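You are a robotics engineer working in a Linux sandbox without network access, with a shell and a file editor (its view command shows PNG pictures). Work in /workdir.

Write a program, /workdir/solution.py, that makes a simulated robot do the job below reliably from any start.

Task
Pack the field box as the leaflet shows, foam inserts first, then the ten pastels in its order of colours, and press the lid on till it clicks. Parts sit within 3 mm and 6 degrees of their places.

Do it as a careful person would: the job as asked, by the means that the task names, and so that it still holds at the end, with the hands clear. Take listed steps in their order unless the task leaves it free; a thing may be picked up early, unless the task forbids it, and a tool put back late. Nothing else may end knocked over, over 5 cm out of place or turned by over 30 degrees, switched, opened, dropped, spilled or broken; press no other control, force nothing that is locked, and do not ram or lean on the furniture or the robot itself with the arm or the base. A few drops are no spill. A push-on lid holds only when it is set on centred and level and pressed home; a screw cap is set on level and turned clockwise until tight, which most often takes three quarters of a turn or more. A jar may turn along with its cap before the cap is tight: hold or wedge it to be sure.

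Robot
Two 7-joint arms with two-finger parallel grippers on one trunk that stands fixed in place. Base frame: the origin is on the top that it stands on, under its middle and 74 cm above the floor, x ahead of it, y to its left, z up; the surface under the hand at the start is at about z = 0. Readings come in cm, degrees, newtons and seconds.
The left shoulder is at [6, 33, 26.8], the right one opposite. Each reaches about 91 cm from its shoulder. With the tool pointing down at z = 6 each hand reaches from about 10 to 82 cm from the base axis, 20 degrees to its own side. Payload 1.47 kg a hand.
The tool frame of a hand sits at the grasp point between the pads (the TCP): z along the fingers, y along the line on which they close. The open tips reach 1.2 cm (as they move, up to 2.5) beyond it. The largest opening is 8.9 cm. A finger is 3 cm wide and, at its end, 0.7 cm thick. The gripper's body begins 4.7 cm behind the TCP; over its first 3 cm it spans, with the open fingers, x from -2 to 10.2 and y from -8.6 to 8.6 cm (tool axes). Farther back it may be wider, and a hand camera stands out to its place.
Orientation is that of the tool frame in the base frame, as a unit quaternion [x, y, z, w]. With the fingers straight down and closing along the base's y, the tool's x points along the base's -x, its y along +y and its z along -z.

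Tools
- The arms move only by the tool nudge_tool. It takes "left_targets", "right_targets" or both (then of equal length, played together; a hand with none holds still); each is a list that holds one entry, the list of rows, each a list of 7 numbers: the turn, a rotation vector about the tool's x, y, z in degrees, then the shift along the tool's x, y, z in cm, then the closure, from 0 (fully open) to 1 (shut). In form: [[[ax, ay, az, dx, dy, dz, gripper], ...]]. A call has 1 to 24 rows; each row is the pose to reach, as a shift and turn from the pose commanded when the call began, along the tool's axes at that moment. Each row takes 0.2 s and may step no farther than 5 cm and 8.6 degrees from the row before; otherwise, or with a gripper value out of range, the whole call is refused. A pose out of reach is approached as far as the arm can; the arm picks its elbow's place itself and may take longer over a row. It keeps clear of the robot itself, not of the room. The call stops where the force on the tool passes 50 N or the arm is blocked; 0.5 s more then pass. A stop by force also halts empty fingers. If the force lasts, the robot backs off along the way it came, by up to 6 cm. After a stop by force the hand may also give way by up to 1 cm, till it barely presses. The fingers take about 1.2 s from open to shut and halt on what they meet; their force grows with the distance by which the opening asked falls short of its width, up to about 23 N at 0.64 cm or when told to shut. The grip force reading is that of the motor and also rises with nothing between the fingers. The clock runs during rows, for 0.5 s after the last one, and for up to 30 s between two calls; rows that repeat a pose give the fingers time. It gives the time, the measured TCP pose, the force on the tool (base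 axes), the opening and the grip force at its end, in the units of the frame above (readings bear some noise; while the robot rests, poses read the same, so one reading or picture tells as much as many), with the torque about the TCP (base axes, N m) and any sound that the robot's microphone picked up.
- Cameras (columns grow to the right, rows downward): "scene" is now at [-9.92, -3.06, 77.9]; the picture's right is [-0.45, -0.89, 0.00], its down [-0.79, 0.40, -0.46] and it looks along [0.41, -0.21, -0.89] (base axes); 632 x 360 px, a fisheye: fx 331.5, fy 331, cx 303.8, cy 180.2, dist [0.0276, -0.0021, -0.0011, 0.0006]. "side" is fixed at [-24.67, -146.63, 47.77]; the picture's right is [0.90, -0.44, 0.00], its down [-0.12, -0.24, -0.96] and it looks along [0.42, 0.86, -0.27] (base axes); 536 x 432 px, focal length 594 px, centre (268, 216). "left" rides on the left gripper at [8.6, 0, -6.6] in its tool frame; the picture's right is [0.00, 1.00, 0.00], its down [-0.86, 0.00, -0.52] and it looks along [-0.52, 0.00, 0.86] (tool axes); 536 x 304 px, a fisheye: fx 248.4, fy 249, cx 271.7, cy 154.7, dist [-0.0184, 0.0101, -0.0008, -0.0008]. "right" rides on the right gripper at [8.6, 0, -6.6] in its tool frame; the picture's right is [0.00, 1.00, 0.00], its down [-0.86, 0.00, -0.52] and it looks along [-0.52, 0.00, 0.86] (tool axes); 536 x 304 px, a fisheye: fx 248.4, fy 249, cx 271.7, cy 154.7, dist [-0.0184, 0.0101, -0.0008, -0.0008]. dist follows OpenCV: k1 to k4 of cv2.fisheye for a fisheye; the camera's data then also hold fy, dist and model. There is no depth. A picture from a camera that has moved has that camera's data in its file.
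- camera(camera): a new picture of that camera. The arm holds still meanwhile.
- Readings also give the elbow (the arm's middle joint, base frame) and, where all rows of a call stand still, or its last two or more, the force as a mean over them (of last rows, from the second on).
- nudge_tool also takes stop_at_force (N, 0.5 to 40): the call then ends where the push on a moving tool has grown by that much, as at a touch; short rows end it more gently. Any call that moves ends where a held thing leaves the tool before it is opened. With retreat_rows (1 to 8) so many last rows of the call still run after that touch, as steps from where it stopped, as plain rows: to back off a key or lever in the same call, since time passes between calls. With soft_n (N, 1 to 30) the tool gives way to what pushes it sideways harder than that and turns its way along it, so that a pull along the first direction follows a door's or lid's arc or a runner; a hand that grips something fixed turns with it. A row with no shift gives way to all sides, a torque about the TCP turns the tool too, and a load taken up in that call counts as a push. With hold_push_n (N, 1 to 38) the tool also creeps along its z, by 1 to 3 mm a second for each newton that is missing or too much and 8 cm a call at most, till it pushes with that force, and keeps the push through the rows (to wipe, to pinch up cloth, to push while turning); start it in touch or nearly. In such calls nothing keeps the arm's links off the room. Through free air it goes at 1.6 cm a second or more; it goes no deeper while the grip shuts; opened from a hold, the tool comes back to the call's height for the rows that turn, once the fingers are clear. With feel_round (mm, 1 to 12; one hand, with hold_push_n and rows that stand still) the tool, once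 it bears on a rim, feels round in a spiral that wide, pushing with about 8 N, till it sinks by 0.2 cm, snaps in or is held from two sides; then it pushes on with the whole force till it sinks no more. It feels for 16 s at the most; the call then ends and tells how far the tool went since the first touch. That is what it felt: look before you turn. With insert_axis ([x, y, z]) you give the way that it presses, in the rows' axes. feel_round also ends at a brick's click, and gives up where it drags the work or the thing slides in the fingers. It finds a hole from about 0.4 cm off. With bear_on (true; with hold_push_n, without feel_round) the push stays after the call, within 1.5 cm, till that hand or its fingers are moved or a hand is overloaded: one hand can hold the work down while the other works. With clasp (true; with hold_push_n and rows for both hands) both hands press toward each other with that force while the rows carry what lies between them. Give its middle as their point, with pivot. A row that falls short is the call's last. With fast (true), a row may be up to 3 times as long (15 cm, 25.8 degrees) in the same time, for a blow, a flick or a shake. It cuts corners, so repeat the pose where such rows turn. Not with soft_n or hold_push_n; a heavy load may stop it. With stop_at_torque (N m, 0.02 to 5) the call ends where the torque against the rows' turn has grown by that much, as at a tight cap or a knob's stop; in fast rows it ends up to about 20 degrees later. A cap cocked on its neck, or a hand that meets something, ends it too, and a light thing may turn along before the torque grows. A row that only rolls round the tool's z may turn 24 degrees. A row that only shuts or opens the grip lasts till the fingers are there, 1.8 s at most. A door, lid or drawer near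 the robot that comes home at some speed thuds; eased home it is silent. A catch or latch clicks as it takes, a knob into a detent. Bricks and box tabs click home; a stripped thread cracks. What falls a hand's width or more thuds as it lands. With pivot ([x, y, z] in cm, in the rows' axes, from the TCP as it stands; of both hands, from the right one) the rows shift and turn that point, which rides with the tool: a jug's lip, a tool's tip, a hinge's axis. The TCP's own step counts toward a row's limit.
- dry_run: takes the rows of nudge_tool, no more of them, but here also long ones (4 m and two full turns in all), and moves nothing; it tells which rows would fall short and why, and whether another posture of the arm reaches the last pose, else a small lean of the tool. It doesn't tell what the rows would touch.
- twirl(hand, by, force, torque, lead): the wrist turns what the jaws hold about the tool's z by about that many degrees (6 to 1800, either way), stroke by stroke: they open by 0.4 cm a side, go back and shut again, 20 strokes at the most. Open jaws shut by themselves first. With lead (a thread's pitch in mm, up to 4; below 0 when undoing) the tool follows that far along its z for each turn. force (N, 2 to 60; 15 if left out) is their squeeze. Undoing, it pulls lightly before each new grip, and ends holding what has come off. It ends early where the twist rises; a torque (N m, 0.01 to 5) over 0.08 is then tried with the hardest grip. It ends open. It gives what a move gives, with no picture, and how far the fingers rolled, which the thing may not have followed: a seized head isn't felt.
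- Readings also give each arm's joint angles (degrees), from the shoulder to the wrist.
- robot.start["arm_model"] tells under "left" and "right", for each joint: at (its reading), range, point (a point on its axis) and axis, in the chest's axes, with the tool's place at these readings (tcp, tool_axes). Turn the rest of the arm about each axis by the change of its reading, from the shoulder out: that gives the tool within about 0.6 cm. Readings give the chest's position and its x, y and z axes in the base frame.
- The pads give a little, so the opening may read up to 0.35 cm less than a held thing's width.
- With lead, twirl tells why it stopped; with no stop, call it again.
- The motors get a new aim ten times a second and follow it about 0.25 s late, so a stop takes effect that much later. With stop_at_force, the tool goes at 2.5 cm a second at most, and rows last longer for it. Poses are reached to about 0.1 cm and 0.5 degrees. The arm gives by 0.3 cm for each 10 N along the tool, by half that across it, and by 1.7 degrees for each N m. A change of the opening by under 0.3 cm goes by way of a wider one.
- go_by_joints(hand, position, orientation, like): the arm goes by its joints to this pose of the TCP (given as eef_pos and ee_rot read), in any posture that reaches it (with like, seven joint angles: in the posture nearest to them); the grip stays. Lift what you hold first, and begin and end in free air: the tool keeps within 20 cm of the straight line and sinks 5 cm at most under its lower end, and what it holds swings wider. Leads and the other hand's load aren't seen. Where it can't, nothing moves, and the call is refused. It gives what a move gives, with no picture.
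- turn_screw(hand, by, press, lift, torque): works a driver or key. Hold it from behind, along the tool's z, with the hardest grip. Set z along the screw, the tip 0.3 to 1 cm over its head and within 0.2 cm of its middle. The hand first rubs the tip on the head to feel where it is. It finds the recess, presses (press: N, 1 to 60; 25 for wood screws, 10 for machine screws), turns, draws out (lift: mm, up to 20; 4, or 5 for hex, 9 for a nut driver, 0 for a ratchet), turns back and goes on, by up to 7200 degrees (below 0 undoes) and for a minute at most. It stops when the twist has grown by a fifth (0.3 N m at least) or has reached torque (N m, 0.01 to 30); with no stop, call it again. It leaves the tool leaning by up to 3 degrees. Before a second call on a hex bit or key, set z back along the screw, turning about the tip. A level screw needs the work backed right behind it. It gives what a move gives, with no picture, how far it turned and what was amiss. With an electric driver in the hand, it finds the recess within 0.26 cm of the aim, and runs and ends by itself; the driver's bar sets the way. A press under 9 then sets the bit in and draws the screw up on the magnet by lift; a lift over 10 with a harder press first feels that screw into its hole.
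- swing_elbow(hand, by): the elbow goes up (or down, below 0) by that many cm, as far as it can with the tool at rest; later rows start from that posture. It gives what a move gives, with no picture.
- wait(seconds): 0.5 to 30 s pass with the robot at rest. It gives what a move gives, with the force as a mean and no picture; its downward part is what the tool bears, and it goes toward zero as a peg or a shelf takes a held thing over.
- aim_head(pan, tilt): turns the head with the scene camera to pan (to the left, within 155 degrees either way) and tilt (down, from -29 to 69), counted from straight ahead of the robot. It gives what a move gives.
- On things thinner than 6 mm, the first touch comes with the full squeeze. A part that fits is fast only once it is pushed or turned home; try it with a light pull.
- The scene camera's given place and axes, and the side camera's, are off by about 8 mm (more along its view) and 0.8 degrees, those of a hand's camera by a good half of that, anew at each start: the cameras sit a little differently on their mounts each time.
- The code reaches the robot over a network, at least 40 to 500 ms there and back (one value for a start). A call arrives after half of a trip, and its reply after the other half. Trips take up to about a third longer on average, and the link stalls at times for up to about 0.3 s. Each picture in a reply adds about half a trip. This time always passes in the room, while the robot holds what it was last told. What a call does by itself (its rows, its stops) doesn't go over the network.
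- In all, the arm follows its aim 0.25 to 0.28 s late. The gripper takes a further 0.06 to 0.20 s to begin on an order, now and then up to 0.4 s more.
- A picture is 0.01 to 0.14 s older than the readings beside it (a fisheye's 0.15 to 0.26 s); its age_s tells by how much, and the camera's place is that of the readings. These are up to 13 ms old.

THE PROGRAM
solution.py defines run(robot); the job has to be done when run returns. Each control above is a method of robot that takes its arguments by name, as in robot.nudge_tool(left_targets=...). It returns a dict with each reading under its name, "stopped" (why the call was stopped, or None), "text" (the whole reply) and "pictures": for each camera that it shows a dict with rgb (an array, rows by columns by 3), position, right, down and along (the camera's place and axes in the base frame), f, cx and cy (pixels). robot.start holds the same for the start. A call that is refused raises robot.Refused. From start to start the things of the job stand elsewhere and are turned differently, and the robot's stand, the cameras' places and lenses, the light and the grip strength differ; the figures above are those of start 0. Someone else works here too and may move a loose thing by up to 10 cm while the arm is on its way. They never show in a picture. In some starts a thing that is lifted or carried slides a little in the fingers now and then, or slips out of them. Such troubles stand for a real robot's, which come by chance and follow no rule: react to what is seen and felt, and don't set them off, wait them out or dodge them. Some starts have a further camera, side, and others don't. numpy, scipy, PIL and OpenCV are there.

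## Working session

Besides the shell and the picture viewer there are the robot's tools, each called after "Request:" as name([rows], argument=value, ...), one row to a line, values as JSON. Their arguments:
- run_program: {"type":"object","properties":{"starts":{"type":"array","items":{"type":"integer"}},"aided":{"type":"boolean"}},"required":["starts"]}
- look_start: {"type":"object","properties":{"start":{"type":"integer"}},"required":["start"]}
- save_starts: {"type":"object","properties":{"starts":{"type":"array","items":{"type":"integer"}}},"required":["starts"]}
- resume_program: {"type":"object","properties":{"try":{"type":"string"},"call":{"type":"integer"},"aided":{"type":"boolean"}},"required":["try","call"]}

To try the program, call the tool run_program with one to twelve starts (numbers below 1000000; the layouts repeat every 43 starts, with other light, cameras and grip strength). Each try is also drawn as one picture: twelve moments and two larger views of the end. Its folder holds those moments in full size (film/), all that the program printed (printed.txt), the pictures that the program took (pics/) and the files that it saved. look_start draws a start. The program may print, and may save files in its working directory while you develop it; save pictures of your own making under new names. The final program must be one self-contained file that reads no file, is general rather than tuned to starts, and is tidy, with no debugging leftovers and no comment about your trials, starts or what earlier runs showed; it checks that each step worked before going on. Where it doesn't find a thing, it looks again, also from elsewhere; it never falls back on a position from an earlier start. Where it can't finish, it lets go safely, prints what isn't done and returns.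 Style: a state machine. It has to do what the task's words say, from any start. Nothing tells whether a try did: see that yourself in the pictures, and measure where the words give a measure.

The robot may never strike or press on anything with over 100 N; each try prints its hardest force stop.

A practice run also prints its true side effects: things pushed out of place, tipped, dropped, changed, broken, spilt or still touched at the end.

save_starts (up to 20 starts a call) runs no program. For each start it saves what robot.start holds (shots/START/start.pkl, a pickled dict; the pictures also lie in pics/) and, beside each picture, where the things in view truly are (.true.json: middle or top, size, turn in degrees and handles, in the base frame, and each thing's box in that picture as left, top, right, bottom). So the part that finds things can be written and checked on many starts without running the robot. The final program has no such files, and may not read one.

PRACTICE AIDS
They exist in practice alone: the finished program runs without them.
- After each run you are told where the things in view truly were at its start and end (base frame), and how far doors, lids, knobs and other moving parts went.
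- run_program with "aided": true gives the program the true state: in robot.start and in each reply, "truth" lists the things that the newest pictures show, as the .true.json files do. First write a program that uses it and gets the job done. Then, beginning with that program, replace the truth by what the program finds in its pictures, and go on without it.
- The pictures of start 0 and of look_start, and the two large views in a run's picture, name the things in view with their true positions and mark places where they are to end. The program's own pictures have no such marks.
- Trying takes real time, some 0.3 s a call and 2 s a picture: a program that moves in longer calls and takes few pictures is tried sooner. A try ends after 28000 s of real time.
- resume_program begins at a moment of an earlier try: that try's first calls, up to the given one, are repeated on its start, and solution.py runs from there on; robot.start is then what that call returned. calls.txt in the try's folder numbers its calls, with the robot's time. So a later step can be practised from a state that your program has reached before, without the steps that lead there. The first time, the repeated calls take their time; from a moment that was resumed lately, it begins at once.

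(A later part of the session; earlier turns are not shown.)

```bash
cd /workdir; cat parts/25_things.py parts/30_arm.py parts/35_hand.py parts/40_room.py
```

```text
# ---------------------------------------------------------------------------
# The things of the job. The box frame lies on the table under the box's middle,
# x toward the leaflet and y to the left; the parts' frames match it when packed.
# ---------------------------------------------------------------------------

COLOURS = ("blue", "brown", "green", "orange", "pink", "purple", "red", "teal", "white", "yellow")
ROW_X = (3.2, -3.2)
SLOT_Y = (7.2, 3.6, 0.0, -3.6, -7.2)
BOARD_TOP, BOX_FLOOR, BOX_LEDGE, BOX_RIM = 1.0, 1.6, 2.15, 3.2
SLOT_DEPTH = 0.8


def frame(outer, inner, z0, z1):
    """Four walls between an outer and an inner rectangle."""
    (X, Y), (x, y) = np.array(outer) / 2, np.array(inner) / 2
    return [[-X, -x, -Y, Y, z0, z1], [x, X, -Y, Y, z0, z1], [-x, x, -Y, -y, z0, z1], [-x, x, y, Y, z0, z1]]


def insert_solids():
    ends = [-9.3] + sorted(y + side for y in SLOT_Y for side in (-0.96, 0.96)) + [9.3]
    ribs = [[-2.4, 2.4, a, b, -0.8, 0.8] for a, b in zip(ends[0::2], ends[1::2])]
    return [slab(5.6, 18.6, -0.8, 0.8 - SLOT_DEPTH)] + frame((5.6, 18.6), (4.8, 0), -0.8, 0.8)[:2] + ribs


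BOX = Shape([slab(15.3, 21.9, BOARD_TOP, BOX_FLOOR), slab(0.6, 18.8, BOX_FLOOR, BOX_RIM)]
            + frame((15.3, 21.9), (12.2, 18.8), BOARD_TOP, BOX_LEDGE)
            + frame((13.8, 20.4), (12.2, 18.8), BOX_FLOOR, BOX_RIM), 0.6, top_only=True)
BOX_THROUGH_LID = Shape(BOX.solids, 0.6, top_only=True, clear=True)
INSERT = Shape(insert_solids(), 0.4)
INSERT_SLOTS = Shape(insert_solids(), 0.25, top_only=True, holes_within=(2.6, 9))
PASTEL = Shape([slab(4.56, 1.76, -0.88, 0.88)], 0.2)    # 4.6 by 1.8 cm, less what its rounded edges take off
SHADED_PASTEL = Shape(PASTEL.solids, 0.2, clear=True)
LID_TRAY = Shape([slab(14.8, 21.4, 0, 2.6)], 0.4, top_only=True, clear=True)
LID_HANDLE = Shape([slab(1.35, 9.85, 4.2, 5.3)] + [slab(1.35, 1.6, 2.6, 4.2, (0, y)) for y in (3.9, -3.9)], 0.2)
BOARD = Shape([slab(30, 76, 0, BOARD_TOP)], 1.0, top_only=True)
LEAFLET = Shape([[0, 0.3, -21, 21, 0, 30.6]], 1.0)
LEAFLET_LEAN = 30.0
LEAFLET_SWATCHES = [(0, y, z) for z in (8.3, 4.2) for y in np.linspace(-8.2, -17.2, 5)]    # its view from above
BOX_OUTLINE = Shape([slab(15.3, 21.9, BOARD_TOP, BOX_LEDGE), slab(13.8, 20.4, BOX_LEDGE, BOX_RIM)], 0.6,
                    outline_only=True)
BOARD_FROM_BOX = shift(-5.5)


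class Part:
    """A loose thing to be packed, and what is known of its pose."""

    def __init__(self, kind, name, colour, shapes, place):
        self.kind, self.name, self.colour, self.shapes, self.place = kind, name, colour, shapes, place
        self.solids = np.vstack([shape.solids for shape in shapes])
        self.opaque = np.vstack([shape.solids for shape in shapes if not shape.clear])
        self.outline = Shape(shapes[0].solids if kind == "lid" else [shapes[0].hull], 0.3, outline_only=True)
        self.hull = np.c_[self.solids[:, 0::2].min(0), self.solids[:, 1::2].max(0)].ravel()
        self.pose = None
        self.seen_in = []
        self.packed = False
        self.entry = {"insert": BOX_RIM - BOX_FLOOR, "pastel": SLOT_DEPTH, "lid": BOX_RIM - BOX_LEDGE}[kind]
        self.attempts = 0
        self.bad_grasps = set()


def packing_list(colours):
    """The parts in the order of packing, each with its place in the box frame.

    The colours are those of the back row, then of the front row, from left to right."""
    inserts = [Part("insert", f"{row} foam insert", "black", [INSERT], shift(x, 0, BOX_FLOOR + 0.8))
               for row, x in zip(("back", "front"), ROW_X)]
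    pastels = [Part("pastel", f"{colour} pastel", colour, [PASTEL], shift(x, y, BOX_RIM - SLOT_DEPTH + 0.9))
               for colour, (x, y) in zip(colours, itertools.product(ROW_X, SLOT_Y))]
    return inserts + pastels + [Part("lid", "lid", "wood", [LID_HANDLE, LID_TRAY], shift(0, 0, BOX_LEDGE))]

# ---------------------------------------------------------------------------
# The arm's kinematics
# ---------------------------------------------------------------------------

class Chain:
    """Forward and inverse kinematics of one arm, for many postures at once."""

    def __init__(self, start, side):
        model = start["arm_model"][side]
        chest = pose(start["chest position"], np.array(start["chest axes"]).T)
        axes = np.array(model["axis"]) @ chest[:3, :3].T
        self.axes = axes / np.linalg.norm(axes, axis=1, keepdims=True)
        self.points = apply(chest, model["point"])
        self.tool = chest @ pose(model["tcp"], Rotation.from_matrix(np.array(model["tool_axes"]).T).as_matrix())
        self.at = np.array(model["at"])
        self.low, self.high = np.array(model["range"]).T
        self.shoulder = self.points[0]
        self.sense = np.sign(self.axes[0, 2])

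    def forward(self, q):
        """Tool poses, joint points and joint axes for postures q (n x 7, degrees)."""
        q = np.atleast_2d(q)
        angle = np.radians(q - self.at)
        R, t = np.tile(np.eye(3), (len(q), 1, 1)), np.zeros((len(q), 3))
        points, axes = [], []
        for j, (axis, point) in enumerate(zip(self.axes, self.points)):
            points.append(R @ point + t)
            axes.append(R @ axis)
            K = np.cross(np.eye(3), axis)
            a = angle[:, j, None, None]
            R = R @ (np.eye(3) + np.sin(a) * K + (1 - np.cos(a)) * (K @ K))
            t = points[-1] - R @ point
        T = np.tile(np.eye(4), (len(q), 1, 1))
        T[:, :3, :3] = R @ self.tool[:3, :3]
        T[:, :3, 3] = R @ self.tool[:3, 3] + t
        return T, np.stack(points, 1), np.stack(axes, 1)

    def solve(self, targets, seeds=None, margin=3.0, rounds=40):
        """Postures for the tool poses, elbow up, and whether each reaches its pose."""
        targets = np.array(targets).reshape(-1, 4, 4)
        q = self.seeds(targets) if seeds is None else np.broadcast_to(seeds, (len(targets), 7)).astype(float)
        low, high = self.low + margin, self.high - margin
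        for step in range(rounds + 1):
            T, points, axes = self.forward(q)
            spin = Rotation.from_matrix(targets[:, :3, :3] @ T[:, :3, :3].transpose(0, 2, 1)).as_rotvec()
            error = np.hstack([(targets[:, :3, 3] - T[:, :3, 3]) / 30, spin])
            if step == rounds:
                break
            J = np.concatenate([np.cross(axes, T[:, None, :3, 3] - points) / 30, axes], 2).transpose(0, 2, 1)
            push = np.einsum("nij,ni->nj", J, error)
            J = J * ~(((q <= low) & (push < 0)) | ((q >= high) & (push > 0)))[:, None, :]
            inv = J.transpose(0, 2, 1) @ np.linalg.inv(J @ J.transpose(0, 2, 1) + 5e-4 * np.eye(6))
            relax = -np.radians(q) * [0, 0, 0.3, 0, 0.05, 0, 0] * (step < 0.7 * rounds)
            dq = np.degrees(relax + np.einsum("nij,nj->ni", inv, error - np.einsum("nij,nj->ni", J, relax)))
            q = np.clip(q + dq * np.minimum(1, 20 / (np.abs(dq).max(1, keepdims=True) + 1e-9)), low, high)
        return q, np.linalg.norm(error, axis=1) < 2e-3

    def seeds(self, targets):
        wrist = targets[:, :3, 3] - 24 * targets[:, :3, 2] - self.shoulder
        bearing = np.degrees(np.arctan2(wrist[:, 1], wrist[:, 0]))
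        yaw = np.degrees(np.arctan2(targets[:, 0, 1], -targets[:, 1, 1]))
        q = np.tile([0.0, 0, 0, 125, 0, 55, 0], (len(targets), 1))
        q[:, 0] = self.sense * bearing
        q[:, 6] = np.clip(self.sense * wrap(bearing - yaw), -170, 170)
        return q

def hand_spheres(opening):
    """Points and radii that cover the gripper and its camera, in the tool frame."""
    fingers = [np.array(list(itertools.product(np.linspace(s[0], s[1], 4), s[2:4], np.linspace(s[4], s[5], 2))))
               for s in finger_solids(opening)[:6]]
    fingers = np.vstack(fingers)
    knuckle = opening / 2 + 2.4
    body = np.array([[0, knuckle, -5.5, 2.0], [0, -knuckle, -5.5, 2.0], [0, 2.5, -7.5, 2.8], [0, -2.5, -7.5, 2.8],
                     [0, 0, -11.5, 5.0], [0, 0, -17, 5.0], [8, 0, -7.4, 2.9], [5, 0, -10, 3.0]])
    return np.vstack([fingers, body[:, :3]]), np.r_[np.zeros(len(fingers)), body[:, 3]]


class Hand:
    """Moves one arm and keeps its latest readings."""

    WIDEST = 8.9

    def __init__(self, robot, side):
        self.robot, self.side = robot, side
        self.chain = Chain(robot.start, side)
        self.reply = robot.start
        self.aim = self.pose
        self.closure = 1 - self.opening / self.WIDEST
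        self.gripped = None
        self.heard = ""
        self.lens = Lens(robot.start["pictures"][side], self.pose)

    def call(self, control, **arguments):
        self.reply = getattr(self.robot, control)(**arguments)
        self.heard += str(self.reply.get("heard") or "")

    def read(self, name):
        return self.reply[f"{self.side}_{name}"]

    @property
    def pose(self):
        return pose(self.read("eef_pos"), Rotation.from_quat(self.read("ee_rot")).as_matrix())

    @property
    def joints(self):
        return np.array(self.read("joint angles"), float)

    @property
    def opening(self):
        return float(self.read("grip_width"))

    @property
    def lost_load(self):
        return self.gripped is not None and not -0.45 < self.opening - self.gripped < 0.35

    def rows(self, poses):
        closure = float(np.clip(self.closure, 0, 1))
        steps = [untwist(inverse(self.aim) @ T) for T in poses]
        return {f"{self.side}_targets": [[[*map(float, v[3:]), *map(float, v[:3]), closure] for v in steps]]}

    def follow(self, waypoints, step=4.0, hold=0, slack=1.5, **options):
        """Moves in straight lines through the waypoints. Returns why it was stopped, or None."""
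        poses, last = [], self.aim
        for T in waypoints:
            distance, angle = gap(last, T)
            count = int(max(1, np.ceil(distance / step), np.ceil(angle / 7.5)))
            poses += [blend(last, T, k / count) for k in range(1, count + 1)]
            last = T
        poses += [last] * hold
        for first in range(0, len(poses), 24):
            batch = poses[first:first + 24]
            self.call("nudge_tool", **self.rows(batch), **options)
            distance, angle = gap(batch[-1], self.pose)
            stopped = self.reply["stopped"] or ("fell short" if distance > slack or angle > 6 else None)
            self.aim = self.pose if stopped else batch[-1]
            if stopped:
                return stopped
        return None

    def settle(self, T):
        """Comes to T as exactly as the joints' play allows."""
        self.follow([T], step=1.0)
        for _ in range(4):
            miss = T[:3, 3] - self.pose[:3, 3]
            if np.abs(miss[:2]).max() < 0.05 and gap(T, self.pose)[1] < 0.3:
                break
            self.follow([self.aim @ twist(0.6 * untwist(inverse(self.pose) @ T))])

    def rest(self):
        """Stands still for a moment and returns the mean force on the tool."""
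        self.call("wait", seconds=0.5)
        return np.array(self.read("mean force"))

    def step(self, x=0.0, y=0.0, z=0.0):
        """A small move that may press on something. Returns the mean force at its end."""
        stopped = self.follow([shift(x, y, z) @ self.aim], step=0.12, hold=3, slack=3.0)
        return self.rest() if stopped else np.array(self.read("mean force"))

    def weigh(self):
        """The force on the tool and the torque about the TCP (N cm), as means over a few readings."""
        readings = []
        for _ in range(4):
            readings.append(np.r_[self.rest(), 100 * np.array(self.read("moment"))])
        return np.split(np.mean(readings, 0), 2)

    def touch(self, T, force, step=0.4):
        """Moves slowly toward T and tells whether something was met on the way."""
        return self.follow([T], step=step, stop_at_force=force) is not None

    def reaches(self, T):
        return not any("short" in key for key in self.robot.dry_run(**self.rows([T])))

    def open_to(self, opening):
        self.closure, self.gripped = 1 - opening / self.WIDEST, None
        self.follow([self.aim], hold=1)

    def grip(self, width):
        """Shuts the fingers and tells whether they hold something of that width."""
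        self.open_to(0)
        self.gripped = width
        return not self.lost_load

    def go_by_joints(self, T, joints):
        try:
            self.call("go_by_joints", hand=self.side, position=T[:3, 3].tolist(), like=[float(q) for q in joints],
                      orientation=Rotation.from_matrix(T[:3, :3]).as_quat().tolist())
        except self.robot.Refused:
            return False
        self.aim = self.pose
        return not self.reply["stopped"]

    def look(self):
        self.rest()
        distance, angle = gap(self.aim, self.pose)
        if distance > 0.25 or angle > 0.8:
            self.aim = self.pose
        picture = self.robot.camera(camera=self.side)["pictures"][self.side]
        return View(picture["rgb"], self.pose, self.opening, self.lens)

# ---------------------------------------------------------------------------
# Keeping clear: what stands where, and ways through it
# ---------------------------------------------------------------------------

class Room:
    """The table and what is known to stand on it."""

    TABLE = [[-200, 200, -200, 200, -50, 0]]
    HEAD_POST = [[-9, 7, -6, 6, 0, 11], [-20, 3, -3, 3, 0, 80]]
    ARM_BASE = [slab(13, 6, 0, 1.5), slab(6, 13, 0, 1.5), slab(10.4, 10.4, 0, 1.5), slab(9, 9, 0, 33)]
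    LEAFLET_AND_STAND = [[0, 12, -21.3, 21.3, -1, 30.6]]
    WALL_PEGS_SHELF = [[35.5, 70, -200, 200, 0, 200], [27.5, 70, -200, 200, 40, 52], [12.5, 70, -200, 200, 69, 200]]
    OFF_TABLE = [[-200, -40, -200, 200, -1, 0.1], [-200, 200, -200, -70, -1, 0.1], [-200, 200, 60, 200, -1, 0.1]]
    GRIPPER = [[-4, 12, -10, 10, -32, 3]]
    RAILS = [slab(18, 0.8, 0, 1.8, (5.5, y)) for y in (19.5, 31.5)]

    def __init__(self, shoulders):
        self.bases = [shift(p[0], p[1]) for p in shoulders]
        self.box = self.board = self.leaflet = self.idle_hand = None
        self.parts = []

    def obstacles(self, but, ground):
        things = [(pose(), self.HEAD_POST)] + [(T, self.ARM_BASE) for T in self.bases] + [(pose(), self.TABLE)] * ground
        if self.box is not None:
            things += [(self.box, BOX.solids), (self.board, self.RAILS), (self.board, self.WALL_PEGS_SHELF)]
            things += [(self.board, BOARD.solids)] * ground
        if self.leaflet is not None:
            things.append((self.leaflet, self.LEAFLET_AND_STAND))
        if self.idle_hand is not None:
            things.append((self.idle_hand, self.GRIPPER))
        return things + self.covers(but)

    def screens(self):
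        """The tall things that may stand between the camera and the table."""
        things = [(pose(), self.HEAD_POST)] + [(T, self.ARM_BASE) for T in self.bases]
        if self.leaflet is not None:
            things += [(self.leaflet, self.LEAFLET_AND_STAND), (self.board, self.WALL_PEGS_SHELF[:1] + self.OFF_TABLE)]
        return things

    def move_box(self, T):
        """Notes the box's new pose; what is packed goes along."""
        for part in self.parts:
            if part.packed:
                part.pose = T @ inverse(self.box) @ part.pose
        self.box = T

    def packed_covers(self, but):
        """The box and what is packed in it, which hide the edges of anything among them."""
        return [(self.box, BOX.solids)] + [(p.pose, p.solids) for p in self.parts if p.packed and p is not but]

    def covers(self, but=()):
        return [(part.pose, part.solids) for part in self.parts if part.pose is not None and part not in but]

    def clearance(self, points, radii=0.0, but=(), ground=True, far=6.0):
        """The least distance of each set of spheres (n x m x 3) from the obstacles, up to far."""
        least = np.full(points.shape[:-1], far + np.max(radii))
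        for T, solids in self.obstacles(but, ground):
            solids = np.array(solids, float)
            local = apply(inverse(T), points)
            near = ((local > solids[:, 0::2].min(0) - least[..., None])
                    & (local < solids[:, 1::2].max(0) + least[..., None])).all(-1)
            least[near] = np.minimum(least[near], distance_to(solids, local[near]))
        return np.minimum((least - radii).min(-1), far)

    def hand_clearance(self, tools, opening, but=(), load=None):
        """The clearance of the gripper, and of the points of its load, at each tool pose."""
        points, radii = hand_spheres(opening)
        if load is not None:
            points, radii = np.vstack([points, load]), np.r_[radii, np.zeros(len(load))]
        tools = np.array(tools)
        return self.clearance(np.einsum("nij,mj->nmi", tools[:, :3, :3], points) + tools[:, None, :3, 3], radii, but)

    def arm_clearance(self, chain, joints):
        """The clearance of the forearm and the wrist in each posture."""
        _, points, _ = chain.forward(joints)
        elbow, wrist, flange = points[:, 3], points[:, 4], points[:, 6]
        spheres = [elbow + share * (wrist - elbow) for share in np.linspace(0, 1, 7)] + [flange]
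        return self.clearance(np.stack(spheres, 1), 5.5)

    def holder_of(self, part):
        """The packed insert in which a pastel belongs."""
        if part.kind == "pastel":
            return next((p for p in self.parts if p.kind == "insert" and p.packed
                         and p.place[0, 3] == part.place[0, 3]), None)
        return None

    def place_of(self, part):
        """Where the part is to end; a pastel's place goes with its insert."""
        holder = self.holder_of(part)
        if holder is None:
            return self.box @ part.place
        yaw = yaw_of(self.box) + wrap(yaw_of(holder.pose) - yaw_of(self.box), 180)
        return flat(*holder.pose[:2, 3], holder.place[2, 3], yaw) @ inverse(holder.place) @ part.place

    def is_in_place(self, part, T):
        gaps = [gap(T @ turn("z", yaw), self.place_of(part)) for yaw in (0, 180)]
        return any(distance < 0.35 and angle < 5 for distance, angle in gaps)

    def on_board(self, T, hull):
        """How far inside the board's edge the points of a part's sole lie."""
        sole = np.vstack([np.linspace(a, b, 7) for a, b in itertools.combinations(corners(hull)[::2], 2)])
        return (BOARD.hull[1:4:2] - np.abs(apply(inverse(self.board) @ T, sole)[:, :2])).min(1)

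    def flat_level(self, T, hull):
        """The height of the ground under a part at pose T, or None where it would be near the board's edge."""
        inside = self.on_board(T, hull)
        return BOARD_TOP if inside.min() > 0.3 else 0.0 if inside.max() < -2 else None

    def leaning(self, T, hull):
        """The pose T tipped over the board's nearest edge till the part touches the table."""
        local = apply(inverse(self.board), T[:3, 3])
        beyond = np.abs(local[:2]) - BOARD.hull[1:4:2]
        outward = self.board[:3, beyond.argmax()] * np.sign(local[beyond.argmax()])
        axis = np.cross(UP, outward)
        upright = Rotation.align_vectors([UP], [T[:3, 2]])[0].as_matrix() @ T[:3, :3]
        extent, angle = np.abs(outward @ upright)[:2] @ hull[1:4:2], 0.2
        for _ in range(6):
            overhang = max(beyond.max() + hull[4] * np.sin(angle), 0) / np.cos(angle)
            angle = np.arcsin(BOARD_TOP / max(extent + overhang, 1.3))
        z = BOARD_TOP - overhang * np.sin(angle) - hull[4] * np.cos(angle)
        return pose((*T[:2, 3], z), Rotation.from_rotvec(angle * axis).as_matrix() @ upright)

    def levels_near(self, T, hull):
        """The heights of the surfaces on which a part near this place may lie; None for the board's edge."""
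        board, box = (apply(inverse(place), T[:3, 3]) * [1, 1, 0] for place in (self.board, self.box))
        inside = self.on_board(T, hull)
        in_box = distance_to(BOX.hull, box + 2 * UP) < 1.5
        at_rails = distance_to(self.RAILS, board + UP) < 7
        levels = ((0.0, inside.max() < 3), (BOARD_TOP, np.median(inside) > -3),
                  (None, np.median(inside) < 1.5 and inside.max() > -1.5), (self.RAILS[0][5], at_rails),
                  (BOX_FLOOR, in_box), (BOX_RIM - SLOT_DEPTH, in_box), (BOX_RIM, in_box))
        return [level for level, possible in levels if possible]

    def support(self, T, hull, level):
        """How a part at pose T would rest at this level: 2 squarely, 1 overhanging, 0 not at all."""
        inside = self.on_board(T, hull)
        if level is None:
            return 2 * int(np.median(inside) < 0.3 and inside.max() > 0)
        sole = apply(T, np.vstack([np.linspace(a, b, 7) for a, b in itertools.combinations(corners(hull)[::2], 2)]))
        if distance_to(BOX.hull, apply(inverse(self.box), sole * [1, 1, 0] + 2 * UP)).min() < -0.5:
            return int(level >= BOX_FLOOR)
        if distance_to(self.RAILS, apply(inverse(self.board), sole * [1, 1, 0] + UP)).min() < 1:
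            return 1
        if level > BOARD_TOP:
            return 0
        if level == 0:
            return 2 if inside.max() < -0.4 else int(inside.max() < 0.15)
        return 2 if np.median(inside) > 0.8 else int(np.median(inside) > -0.1)


def plan_way(room, hand, goal, joints, load=None, but=(), margin=1.2):
    """Waypoints to the goal that follow the joints' own way, as low as keeps everything clear."""
    start, chain = hand.aim, hand.chain
    count = int(max(2, np.abs(joints - hand.joints).max() / 6, gap(start, goal)[0] / 3, gap(start, goal)[1] / 6)) + 1
    shares = np.linspace(0, 1, count + 1)
    seeds = hand.joints + shares[:, None] * (joints - hand.joints)
    way = chain.forward(seeds)[0]
    way[0], way[-1] = start, goal
    level = start[2, 3] + shares * (goal[2, 3] - start[2, 3])
    opening = max(hand.opening, hand.WIDEST * (1 - hand.closure)) if load is None else hand.opening
    needed = min(margin, room.hand_clearance([start, goal], opening, but, load).min() - 0.1)
    for floor in (0, 9, 11, 14, 18, 23, 29, 36):
        raised = way.copy()
        raised[:, 2, 3] = np.maximum(level, floor)
        postures, reached = chain.solve(raised, seeds, margin=0.5, rounds=15)
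        poses = [blend(start, raised[0], 0.5), *raised, blend(raised[-1], goal, 0.5)]
        if (reached[1:-1].all() and room.hand_clearance(poses, opening, but, load).min() >= needed
                and room.arm_clearance(chain, postures[1:-1]).min() > 0.5):
            return [T for T in raised if gap(T, start)[0] + gap(T, start)[1] > 0.01] + [goal]
    return None
```

```bash
cd /workdir; cat parts/45_moves.py parts/50_find.py parts/55_plan.py
```

```text
class Pilot:
    """Takes the working hand through the room to where it is wanted."""

    HIGH = 38.0

    def __init__(self, hand, room):
        self.hand, self.room = hand, room

    def feasible(self, tools, opening, margin, but=(), load=None):
        """The posture for each tool pose, and whether it is in reach and clear by the margin."""
        joints, good = self.hand.chain.solve(tools)
        good &= self.room.hand_clearance(tools, opening, but, load) >= margin
        return joints, good & (self.room.arm_clearance(self.hand.chain, joints) > 0.5)

    def travel(self, goal, load=None, but=()):
        """Moves to the goal through free air and tells whether it got there."""
        hand = self.hand
        joints, reached = hand.chain.solve(goal)
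        if not reached[0]:
            return False
        for _ in range(2):
            way = plan_way(self.room, hand, goal, joints[0], load, but)
            if way and not hand.follow(way):
                return True
            hand.rest()
            if hand.lost_load or not self.change_posture(goal):
                break
        return False

    def change_posture(self, goal):
        """Rises well above everything and goes by the joints to a plain posture on the goal's side."""
        hand = self.hand
        outward = hand.aim[:2, 3] - hand.chain.shoulder[:2]
        outward *= np.clip(38 / np.linalg.norm(outward), 0.85, 1.5) - 1
        lifted = at_height(hand.aim, max(hand.aim[2, 3], 14))
        hand.follow([lifted, at_height(shift(*outward) @ lifted, max(lifted[2, 3], self.HIGH - 8))])
        outward = goal[:2, 3] - hand.chain.shoulder[:2]
        above = flat(*(hand.chain.shoulder[:2] + 35 * outward / np.linalg.norm(outward)), self.HIGH,
                     yaw_of(goal)) @ FINGERS_DOWN
        joints, reached = hand.chain.solve(above)
        return hand.pose[2, 3] > 20 and reached[0] and hand.go_by_joints(above, joints[0])

    def look_at(self, point, distance, yaw, pitch=31.0):
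        """A picture of the point from that distance, with the hand as near that yaw and pitch as can be."""
        turns = sorted(itertools.product((0, 30, -30, 60, -60, 90, -90, 135, -135), (0, 15, -15, 30, -30, -45, -60)),
                       key=lambda t: abs(t[0]) / 2 + abs(t[1]))
        tools = []
        for more_yaw, more_pitch in turns:
            tool = turn("z", yaw + more_yaw) @ FINGERS_DOWN @ turn("y", pitch + more_pitch)
            camera = tool @ self.hand.lens.mount
            tools.append(shift(*(point - distance * camera[:3, 2] - camera[:3, 3])) @ tool)
        _, good = self.feasible(tools, self.hand.WIDEST, 2.5)
        for index in np.flatnonzero(good)[:3]:
            if self.travel(tools[index]):
                return self.hand.look()
        return None

# ---------------------------------------------------------------------------
# Finding things
# ---------------------------------------------------------------------------

class Chart:
    """Pictures laid out flat on a level plane, in which rectangles of a colour are sought."""

    def __init__(self, views, room, centre, radius, z, cell=0.4):
        self.cell, self.grey = cell, views[0].lens.grey
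        steps = np.arange(-radius, radius + cell / 2, cell)
        self.points = np.stack(np.meshgrid(centre[0] + steps, centre[1] + steps, [z], indexing="ij"), -1)[:, :, 0]
        points = self.points.reshape(-1, 3)
        self.colours, self.weights = [], []
        for view in views:
            seen = view.sees(points, border=1)
            ground = view.eye + (points - view.eye) * view.eye[2] / (view.eye[2] - z)
            for T, solids in room.screens():
                seen[seen] = ~hidden_by(solids, apply(inverse(T), view.eye), apply(inverse(T), ground[seen]))
            weight = seen * ((view.eye[2] - z) / np.linalg.norm(points - view.eye, axis=1)) ** 6
            self.colours.append(view.colours(self.points))
            self.weights.append(weight.reshape(self.points.shape[:2]))

    def kernel(self, size, yaw, ring, offset):
        """Weights that take the mean around a rectangle from the mean inside it."""
        half = int((np.hypot(*size) / 2 + 1.5 * ring + abs(offset)) / self.cell) + 1
        x, y = np.mgrid[-half:half + 1, -half:half + 1] * self.cell
        c, s = np.cos(np.radians(yaw)), np.sin(np.radians(yaw))
        out = np.maximum(np.abs(c * x + s * y - offset) - size[0] / 2, np.abs(c * y - s * x) - size[1] / 2)
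        inside = np.clip(0.5 - out / self.cell, 0, 1)
        around = np.clip(0.5 - (np.abs(out - ring) - ring / 2) / self.cell, 0, 1)
        return inside / inside.sum() - around / around.sum()

    def find(self, colour, rectangles, count, yaws=None, ring=0.9):
        """The best places for a pattern of rectangles (size, offset along x, sign), with their scores."""
        weight = np.sum(self.weights, 0)
        if not weight.any():
            return []
        like = sum(w * likeness(rgb, self.grey, colour) for rgb, w in zip(self.colours, self.weights))
        like = np.where(weight > 0, like / (weight + 1e-12), np.nan)
        like = np.nan_to_num(like - np.nanmedian(like)).astype(np.float32)
        size = rectangles[0][0]
        yaws = np.arange(0, 180, 70 / max(size)) if yaws is None else yaws
        scores = np.array([sum(sign * cv2.filter2D(like, -1, self.kernel(size, yaw, ring, offset),
                                                   borderType=cv2.BORDER_CONSTANT)
                               for size, offset, sign in rectangles) for yaw in yaws])
        best, found = scores.max(0), []
        for _ in range(count):
            i, j = np.unravel_index(best.argmax(), best.shape)
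            found.append((best[i, j], flat(*self.points[i, j], yaws[scores[:, i, j].argmax()])))
            local = apply(inverse(found[-1][1]), self.points)
            best[(np.abs(local[..., :2]) < 0.85 * np.array(size)).all(-1)] = -9
        return found


def along_sight(T, eye, z):
    """The pose T slid along the line of sight from the eye to the height z."""
    return pose(eye + (T[:3, 3] - eye) * (z - eye[2]) / (T[2, 3] - eye[2]), T[:3, :3])


FIXED = [0.001] * 6
FLAT = [1, 1, 0.01, 0.02, 0.02, 10]
FREE = [1, 1, 0.7, 12, 12, 10]


def find_box(view, room):
    """The rough pose of the wooden box on its grey board, or None."""
    chart = Chart([view], room, view.eye, 60, BOX_LEDGE, cell=1.0)
    pattern = [((15.3, 21.9), 0, 1), ((30, 76), BOARD_FROM_BOX[0, 3], -1)]
    for score, T in chart.find("warm", pattern, 3, yaws=np.arange(-90, 90, 3), ring=2.0):
        T, match = fit([BOX_OUTLINE], [view.keyed("warm")], at_height(T, 0), [2, 2, 1, 0.1, 0.1, 5], MEDIUM)
        if score > 0.6 and match > 0.5:
            return along_sight(T, view.eye, 0)
    return None


def calibrate(views, box):
    """Finds the box's exact pose together with the camera's error and its picture of grey."""
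    spread = [2, 2, 0.03, 0.05, 0.05, 4]
    box, _ = fit([BOX_OUTLINE], [view.keyed("warm") for view in views], box, spread, (24, 18) + COARSE[:-2],
                 calibrate=True)
    box, match = fit([BOX], views, box, spread, (4,) + FINE + FINE, calibrate=True)
    around = apply(box, [[x, y, BOARD_TOP] for x in np.arange(-10, 9) for y in (-14, -13, -12, 12)])
    views[0].lens.grey = np.median(np.vstack([view.colours(around[view.sees(around)]) for view in views]), 0)
    return box, match


def find_leaflet(views, box):
    """The pose of the leaflet's face, which leans back behind the box, or None."""
    face = box @ shift(11.3, 0, 0.5) @ turn("y", LEAFLET_LEAN)
    across = np.arange(-40, 40.1, 0.5)
    points = apply(face, [[(0, y, z) for y in across] for z in np.arange(1, 12)])
    votes = np.zeros(len(across))
    for view in views:
        tint, _ = tint_and_level(view.colours(points), view.lens.grey)
        seen = view.sees(points.reshape(-1, 3)).reshape(points.shape[:2])
        votes += (seen * ((np.linalg.norm(tint, axis=-1) < 0.1) - 0.25)).sum(0)
    middle = across[np.argmax([votes[np.abs(across - y) < LEAFLET.hull[3]].sum() for y in across])]
    face, match = fit([LEAFLET], views, face @ shift(y=middle), [1, 2, 0.5, 2, 0.5, 1], (8, 6, 4, 3, 2))
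    return face if match > 0.6 else None


def read_leaflet(views, face):
    """The ten colours in the order of the leaflet's view from above, or None."""
    swatches = apply(face, LEAFLET_SWATCHES)
    tints = [tint_and_level(view.colours(swatches), view.lens.grey)[0] for view in views if view.sees(swatches).all()]
    if not tints:
        return None
    printed = 0.7 * np.array([TINTS[colour] for colour in COLOURS])
    cost = np.linalg.norm(np.median(tints, 0)[:, None] - printed, axis=2)
    places, colours = linear_sum_assignment(cost ** 2)
    return [COLOURS[c] for c in colours] if cost[places, colours].max() < 0.45 else None


def nearest_views(views, T):
    """The two nearest of the pictures that show the place T."""
    seeing = [view for view in views if view.sees(T[None, :3, 3])[0]]
    return sorted(seeing, key=lambda view: np.linalg.norm(view.eye - T[:3, 3]))[:2]


def sightings(part, views, room, centre, radius, count):
    """The poses near the centre at which a part like this is seen, the best first."""
    top = part.outline.hull[5]
    chart = Chart(views, room, centre, radius, top - part.hull[4] + 0.7, 0.4 if radius > 20 else 0.25)
    found = []
    for score, rough in chart.find(part.colour, [(part.outline.hull[1:4:2] * 2, 0, 1)], count):
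        if score > 0.25 and nearest_views(views, rough):
            T, match = measure(part, nearest_views(views, rough), rough @ shift(z=-top), room)
            found.append((min(score, 0.7) + match, T))
    return [T for merit, T in sorted(found, key=lambda pair: -pair[0]) if merit > 1.2]


def confirm(part, view, room):
    """The part's exact pose if a new picture shows it about where it was before, or else None."""
    for earlier in (part.seen_in[:1], []):
        T, match = measure(part, earlier + [view], part.pose, room, by_colour=part.kind == "pastel")
        if match > 0.75:
            return T
    return None


def measure(part, views, rough, room, by_colour=True):
    """The pose of a loose part near the rough one, and how well it matches the pictures.

    Each way in which the part may rest there is tried, and is favoured over a pose fitted freely."""
    eye, hull = views[0].eye, part.hull
    keyed = [view.keyed(part.colour) for view in views if by_colour]
    covers = room.screens() + room.packed_covers(part)
    scale = max(1.0, 25 / np.linalg.norm(views[-1].eye - rough[:3, 3]))

    def laid(T, level):
        for _ in range(3):
            rest = room.leaning(T, hull) if level is None else flat(*T[:2, 3], level - hull[4], yaw_of(T))
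            T = along_sight(T, eye, rest[2, 3])
        return pose(T[:3, 3], rest[:3, :3])

    def outlined(T, spread):
        return fit([part.outline], keyed, T, spread, (12 * scale, 8, 5), covers)[0] if keyed else T

    results, starts = [], [rough]
    for level in room.levels_near(rough, hull):
        starts.append(laid(rough, level))
        T, _ = fit(part.shapes, views, laid(outlined(starts[-1], FLAT), level), FLAT, (5, 4, 3), covers)
        T, match = fit(part.shapes, views, laid(T, level), FLAT, FINE, covers)
        results.append((match + (-0.1, 0.08, 0.2)[room.support(T, hull, level)], match, T))
    for T in starts:
        T, match = fit(part.shapes, views, outlined(T, FREE), FREE, (4,) + FINE, covers)
        if tilt_of(T) < 55:
            results.append((match - 0.12 * (tilt_of(T) * hull[1:4:2].max() < 14), match, T))
    _, match, T = max(results, key=lambda result: result[0])
    return T, match


def measure_hold(part, view, held, squeezed):
    """The part's pose in the tool frame: as it was, or slid down a little, or else moved and swung freely."""
    expected, keyed = view.tool @ held, view.keyed(part.colour)
    results = []
    for along, up, swing, favour, reaches, guesses in ((0.03, 0.15, 0.7, 0.12, MEDIUM, [(0, 0)]),
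                                                       (0.06, 0.5, 4, 0.08, MEDIUM, [(0.4, 0), (0.8, 0)]),
                                                       (1, 1, 15, 0, COARSE, [(0, 0), (0.5, 1), (0.5, -1)])):
        swing /= 3 if part.kind == "lid" else 1
        spread = np.r_[np.where(squeezed, 0.06, (along, along, up)), np.where(squeezed, swing, 0.7)]
        for slid, swung in guesses:
            guess = shift(z=-slid) @ expected @ twist(np.r_[0, 0, 0, swung * swing * squeezed])
            if part.kind == "pastel":
                T, match = fit([part.outline], [keyed], expected, spread, (14, 9, 5), guess=guess)
                T, match = fit([SHADED_PASTEL], [view], expected, spread, (4, 3, 3), guess=T if match > 0.5 else guess)
                if match > 0.9 and not results:
                    return inverse(view.tool) @ T
                match = 0.6 * match + 0.4 * fit([part.outline], [keyed], T, FIXED, (4,))[1]
            else:
                T, match = fit(part.shapes, [view], expected, spread, reaches, guess=guess)
            results.append((match + favour, T))
    return inverse(view.tool) @ max(results, key=lambda result: result[0])[1]


def follow_box(view, room, covers=(), shape=BOX):
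    """Corrects the poses of the box, which may slide, and of the inserts in it. Tells whether it was seen."""
    hiding = list(covers) + [(part.pose, part.solids) for part in room.parts if part.packed]
    keyed = [view.keyed("warm")]

    def refine(T):
        return fit([shape], [view], T, [0.15, 0.15, 0.01, 0.02, 0.02, 0.4], (4,) + FINE, hiding)

    def outline(T):
        return fit([BOX_OUTLINE], keyed, at_height(T, 0), [1, 1, 0.01, 0.02, 0.02, 3], (20, 14, 9, 6), covers)[0]

    fits = [refine(room.box), refine(outline(room.box))]
    if max(match for _, match in fits) < 0.6:
        chart = Chart([view], room, room.box[:3, 3], 28, BOX_RIM - 0.5, cell=0.5)
        yaws = yaw_of(room.box) + np.arange(-45, 46, 3)
        pattern = [((15.3, 21.9), 0, 1), ((12.2, 18.8), 0, -0.7)]
        fits += [refine(outline(T)) for score, T in chart.find("warm", pattern, 2, yaws) if score > 0.4]
    T, match = max(fits, key=lambda result: result[1])
    if match < 0.55:
        return False
    room.move_box(fits[0][0] if fits[0][1] > match - 0.04 else T)
    for insert in room.parts:
        if insert.packed and insert.kind == "insert" and shape is BOX:
            hiding = list(covers) + room.packed_covers(insert)
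            T, match = fit([INSERT_SLOTS], [view], insert.pose, [0.07, 0.07, 0.01, 0.02, 0.02, 0.2], FINE, hiding)
            if match > 0.35:
                insert.pose = blend(insert.pose, T, 0.5)
    return True


def seated_pose(part, view, room):
    """The part's pose if the picture shows it sitting in its place, or else None."""
    place = room.place_of(part)
    shapes = [INSERT_SLOTS] if part.kind == "insert" else part.shapes
    T, match = fit(shapes, [view], place, [0.2, 0.2, 0.3, 5, 5, 3], (4,) + FINE, room.packed_covers(part))
    return flat(*T[:2, 3], place[2, 3], yaw_of(T)) if match > 0.6 and room.is_in_place(part, T) else None

# ---------------------------------------------------------------------------
# Choosing grasps and places
# ---------------------------------------------------------------------------

HOVER = 8.0


class Grasp:
    """A way to hold a part: the tool's pose in the part's frame.

    A part can be packed straight from a direct grasp; from any other it is set down and taken anew."""

    def __init__(self, tip, yaw, pitch, width, opening, direct, cost):
        self.tool = (shift(*tip) @ turn("z", yaw) @ FINGERS_DOWN @ turn("y", pitch)
                     @ shift(z=-tip_reach(width)))
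        self.width, self.opening, self.direct, self.cost = width, opening, direct, cost
        self.squeezed = np.abs(self.tool[:3, 1]) > 0.7

    def hold(self, lying):
        """The pose in the tool frame of a part that lay so, once the fingers have centred and squared it."""
        return inverse(self.tool) @ twist(untwist(self.tool @ lying) * np.r_[~self.squeezed, self.squeezed])


def dip(pitch):
    """How far a finger tip's corner lies under its middle when the hand leans."""
    return 1.5 * abs(np.sin(np.radians(pitch)))


def pastel_grasps():
    """Across its width or by its ends; a direct grasp leaves enough of it free to enter the slot."""
    for yaw, pitch, spare, slide, skew, shallow in itertools.product(
            (0, 180, 90, 270), range(-60, 61, 15), (1.6, 0.8), (0, 1, -1), (0, 20, -20), (False, True)):
        across, direct = yaw % 180 == 0, abs(pitch) <= 15
        if (skew and (direct or spare < 1 or not across)) or (shallow and abs(pitch) > 30):
            continue
        width, sideways = (1.8, (1.2 * slide, 0)) if across else (4.6, (0, 0.7 * slide))
        height = 1.2 if shallow else 0.8 if direct else 0.3
        cost = (abs(pitch) / 15 + 3 * (not across) + 2 * (1.6 - spare) + 2 * abs(slide) + abs(skew) / 5
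                + 5 * shallow)
        yield Grasp((*sideways, height - 0.9 + dip(pitch)), yaw + skew, pitch, width,
                    width + spare + 0.07 * abs(skew), direct, cost)


def insert_grasps():
    """With the fingers in two of its slots, or else across its width."""
    for yaw, pitch, y in itertools.product((0, 180), (0, 12, -12), (0, 3.6, -3.6)):
        yield Grasp((0, y, 0.92 - SLOT_DEPTH + dip(pitch)), yaw, pitch, 5.2, 6.3, True, abs(pitch) / 4 + abs(y))
    for yaw, pitch, y in itertools.product((90, 270), range(-45, 46, 15), (0, 3.6, -3.6, 7.2, -7.2)):
        yield Grasp((0, y, -0.45 + dip(pitch)), yaw, pitch, 5.6, 7.2, False, abs(pitch) / 15 + abs(y) / 2)


def lid_grasps():
    """Across the bar of its handle."""
    for yaw, pitch in itertools.product((90, 270), (0, 15, -15, 30, -30)):
        yield Grasp((0, 0, 3.2 + dip(pitch)), yaw, pitch, 1.4, 4.0, True, abs(pitch) / 10)


def clear_of_ground(grasps, bottom):
    """Those grasps with which the part can be set down flat."""
    kept = []
    for grasp in grasps:
        points, radii = hand_spheres(grasp.opening)
        if (apply(grasp.tool, points)[:, 2] - 1.2 * radii).min() > bottom + 0.2:
            kept.append(grasp)
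    return kept


GRASPS = {"insert": clear_of_ground(insert_grasps(), -0.8), "pastel": clear_of_ground(pastel_grasps(), -0.9),
          "lid": clear_of_ground(lid_grasps(), 0)}


def strain(chain, joints):
    """A cost that grows as a posture nears the joints' limits, or is stretched or twisted."""
    spare = np.minimum(joints - chain.low, chain.high - joints)
    return (4 * (np.maximum(0, 1 - spare / 20) ** 2).sum(1) + np.maximum(0, 45 - joints[:, 3]) / 15
            + (joints[:, 2] / 25) ** 2 + (joints[:, 4] / 60) ** 2)


def packing_pose(pilot, part, held, opening):
    """Of the part's two poses in its place, the one that the hand reaches best with this hold, or None."""
    poses = [pilot.room.place_of(part) @ turn("z", yaw) for yaw in (0, 180)]
    tools = [shift(z=0.3) @ T @ inverse(held) for T in poses]
    joints, good = pilot.feasible(tools, opening, 0.05, but=[part])
    cost = strain(pilot.hand.chain, joints) + np.abs(joints[:, 6]) / 200 + 99 * ~good
    return poses[cost.argmin()] if good.any() else None


def choose_grasp(pilot, part):
    """The best grasp of the part where it lies, or None."""
    grasps = [grasp for grasp in GRASPS[part.kind] if grasp not in part.bad_grasps]
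    tools = np.array([part.pose @ grasp.tool for grasp in grasps])
    joints, good = pilot.hand.chain.solve(tools)
    cost = np.array([grasp.cost + 12 * (not grasp.direct) for grasp in grasps]) + strain(pilot.hand.chain, joints)
    best = np.inf, None
    for index in sorted(np.flatnonzero(good), key=lambda index: cost[index]):
        if cost[index] > best[0]:
            break
        grasp, approach = grasps[index], [tools[index] @ shift(z=-back) for back in (0, 1.5, 3, 5, HOVER)]
        clearance = pilot.room.hand_clearance(approach, grasp.opening, but=[part]).min()
        total = cost[index] + 12 * max(0, 0.5 - clearance)
        if (clearance > 0.12 and total < best[0]
                and pilot.feasible(approach[::4], grasp.opening, 0, but=[part])[1].all()
                and (not grasp.direct or packing_pose(pilot, part, inverse(grasp.tool), grasp.width + 0.6) is not None)):
            best = total, grasp
    return best[1]


def free_spot(pilot, part, held, opening):
    """A pose on flat, free ground from which the part is easy to take anew, or None."""
    room, hand, hull = pilot.room, pilot.hand, part.hull
    spots = []
    for x, y, yaw in itertools.product(np.arange(-30, 8, 3), np.arange(-48, 31, 3), range(0, 360, 30)):
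        T = room.box @ flat(x, y, 0, yaw)
        level = room.flat_level(T, hull) if 27 < np.linalg.norm(T[:2, 3] - hand.chain.shoulder[:2]) < 62 else None
        if level is not None:
            spots.append(at_height(T, level - hull[4]))
    spots = np.array(spots)
    sole = list(itertools.product(np.linspace(*hull[0:2], 5), np.linspace(*hull[2:4], int(hull[3]) + 2), [hull[4] + 1]))
    space = room.clearance(np.array([apply(T, sole) for T in spots]), but=[part], ground=False)
    tools = spots @ inverse(held)
    cost = (np.linalg.norm(spots[:, :2, 3] - hand.pose[:2, 3], axis=1) + 15 * np.maximum(0, 3.5 - space)
            + [abs(wrap(yaw_of(tool) - yaw_of(hand.pose))) / 10 for tool in tools])
    best = [index for index in cost.argsort() if space[index] > 1.0][:400]
    if not best:
        return None
    joints, good = pilot.feasible(shift(z=0.4) @ tools[best], opening, 0.1, but=[part])
    good &= pilot.feasible(shift(z=5) @ tools[best], opening, 0.1, but=[part])[1]
    return spots[best][np.argmin(cost[best] + 10 * strain(hand.chain, joints) + 999 * ~good)] if good.any() else None


class HoleSearch:
    """Where a hole may be, around where it was seen, given the places at which the part met its rim."""

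    def __init__(self, tool):
        self.tool = tool
        steps = np.arange(-0.4, 0.41, 0.02)
        self.offsets = np.stack(np.meshgrid(steps, steps, indexing="ij"), -1)
        self.belief = (1 + (self.offsets ** 2).sum(-1) / 0.15 ** 2) ** -3

    def still_holds(self, tool):
        """Whether a new picture puts the hand where the first one did."""
        distance, angle = gap(at_height(self.tool, tool[2, 3]), tool)
        return distance < 0.2 and angle < 3

    def best(self):
        chance = ndimage.gaussian_filter(self.belief, 3.5, mode="constant")
        return self.offsets[np.unravel_index(chance.argmax(), chance.shape)]

    def missed(self, offset, contact):
        """The part stood at this offset and bore on the rim at the contact, in halves of its own size."""
        beyond = offset - self.offsets
        fits = (np.abs(beyond) < 0.09).all(-1)
        agrees = ((beyond * np.sign(contact) > 0.08) & (np.abs(contact) > 0.5)).any(-1)
        self.belief *= np.where(fits, 0.1, np.where(agrees, 1.0, 0.25))
```

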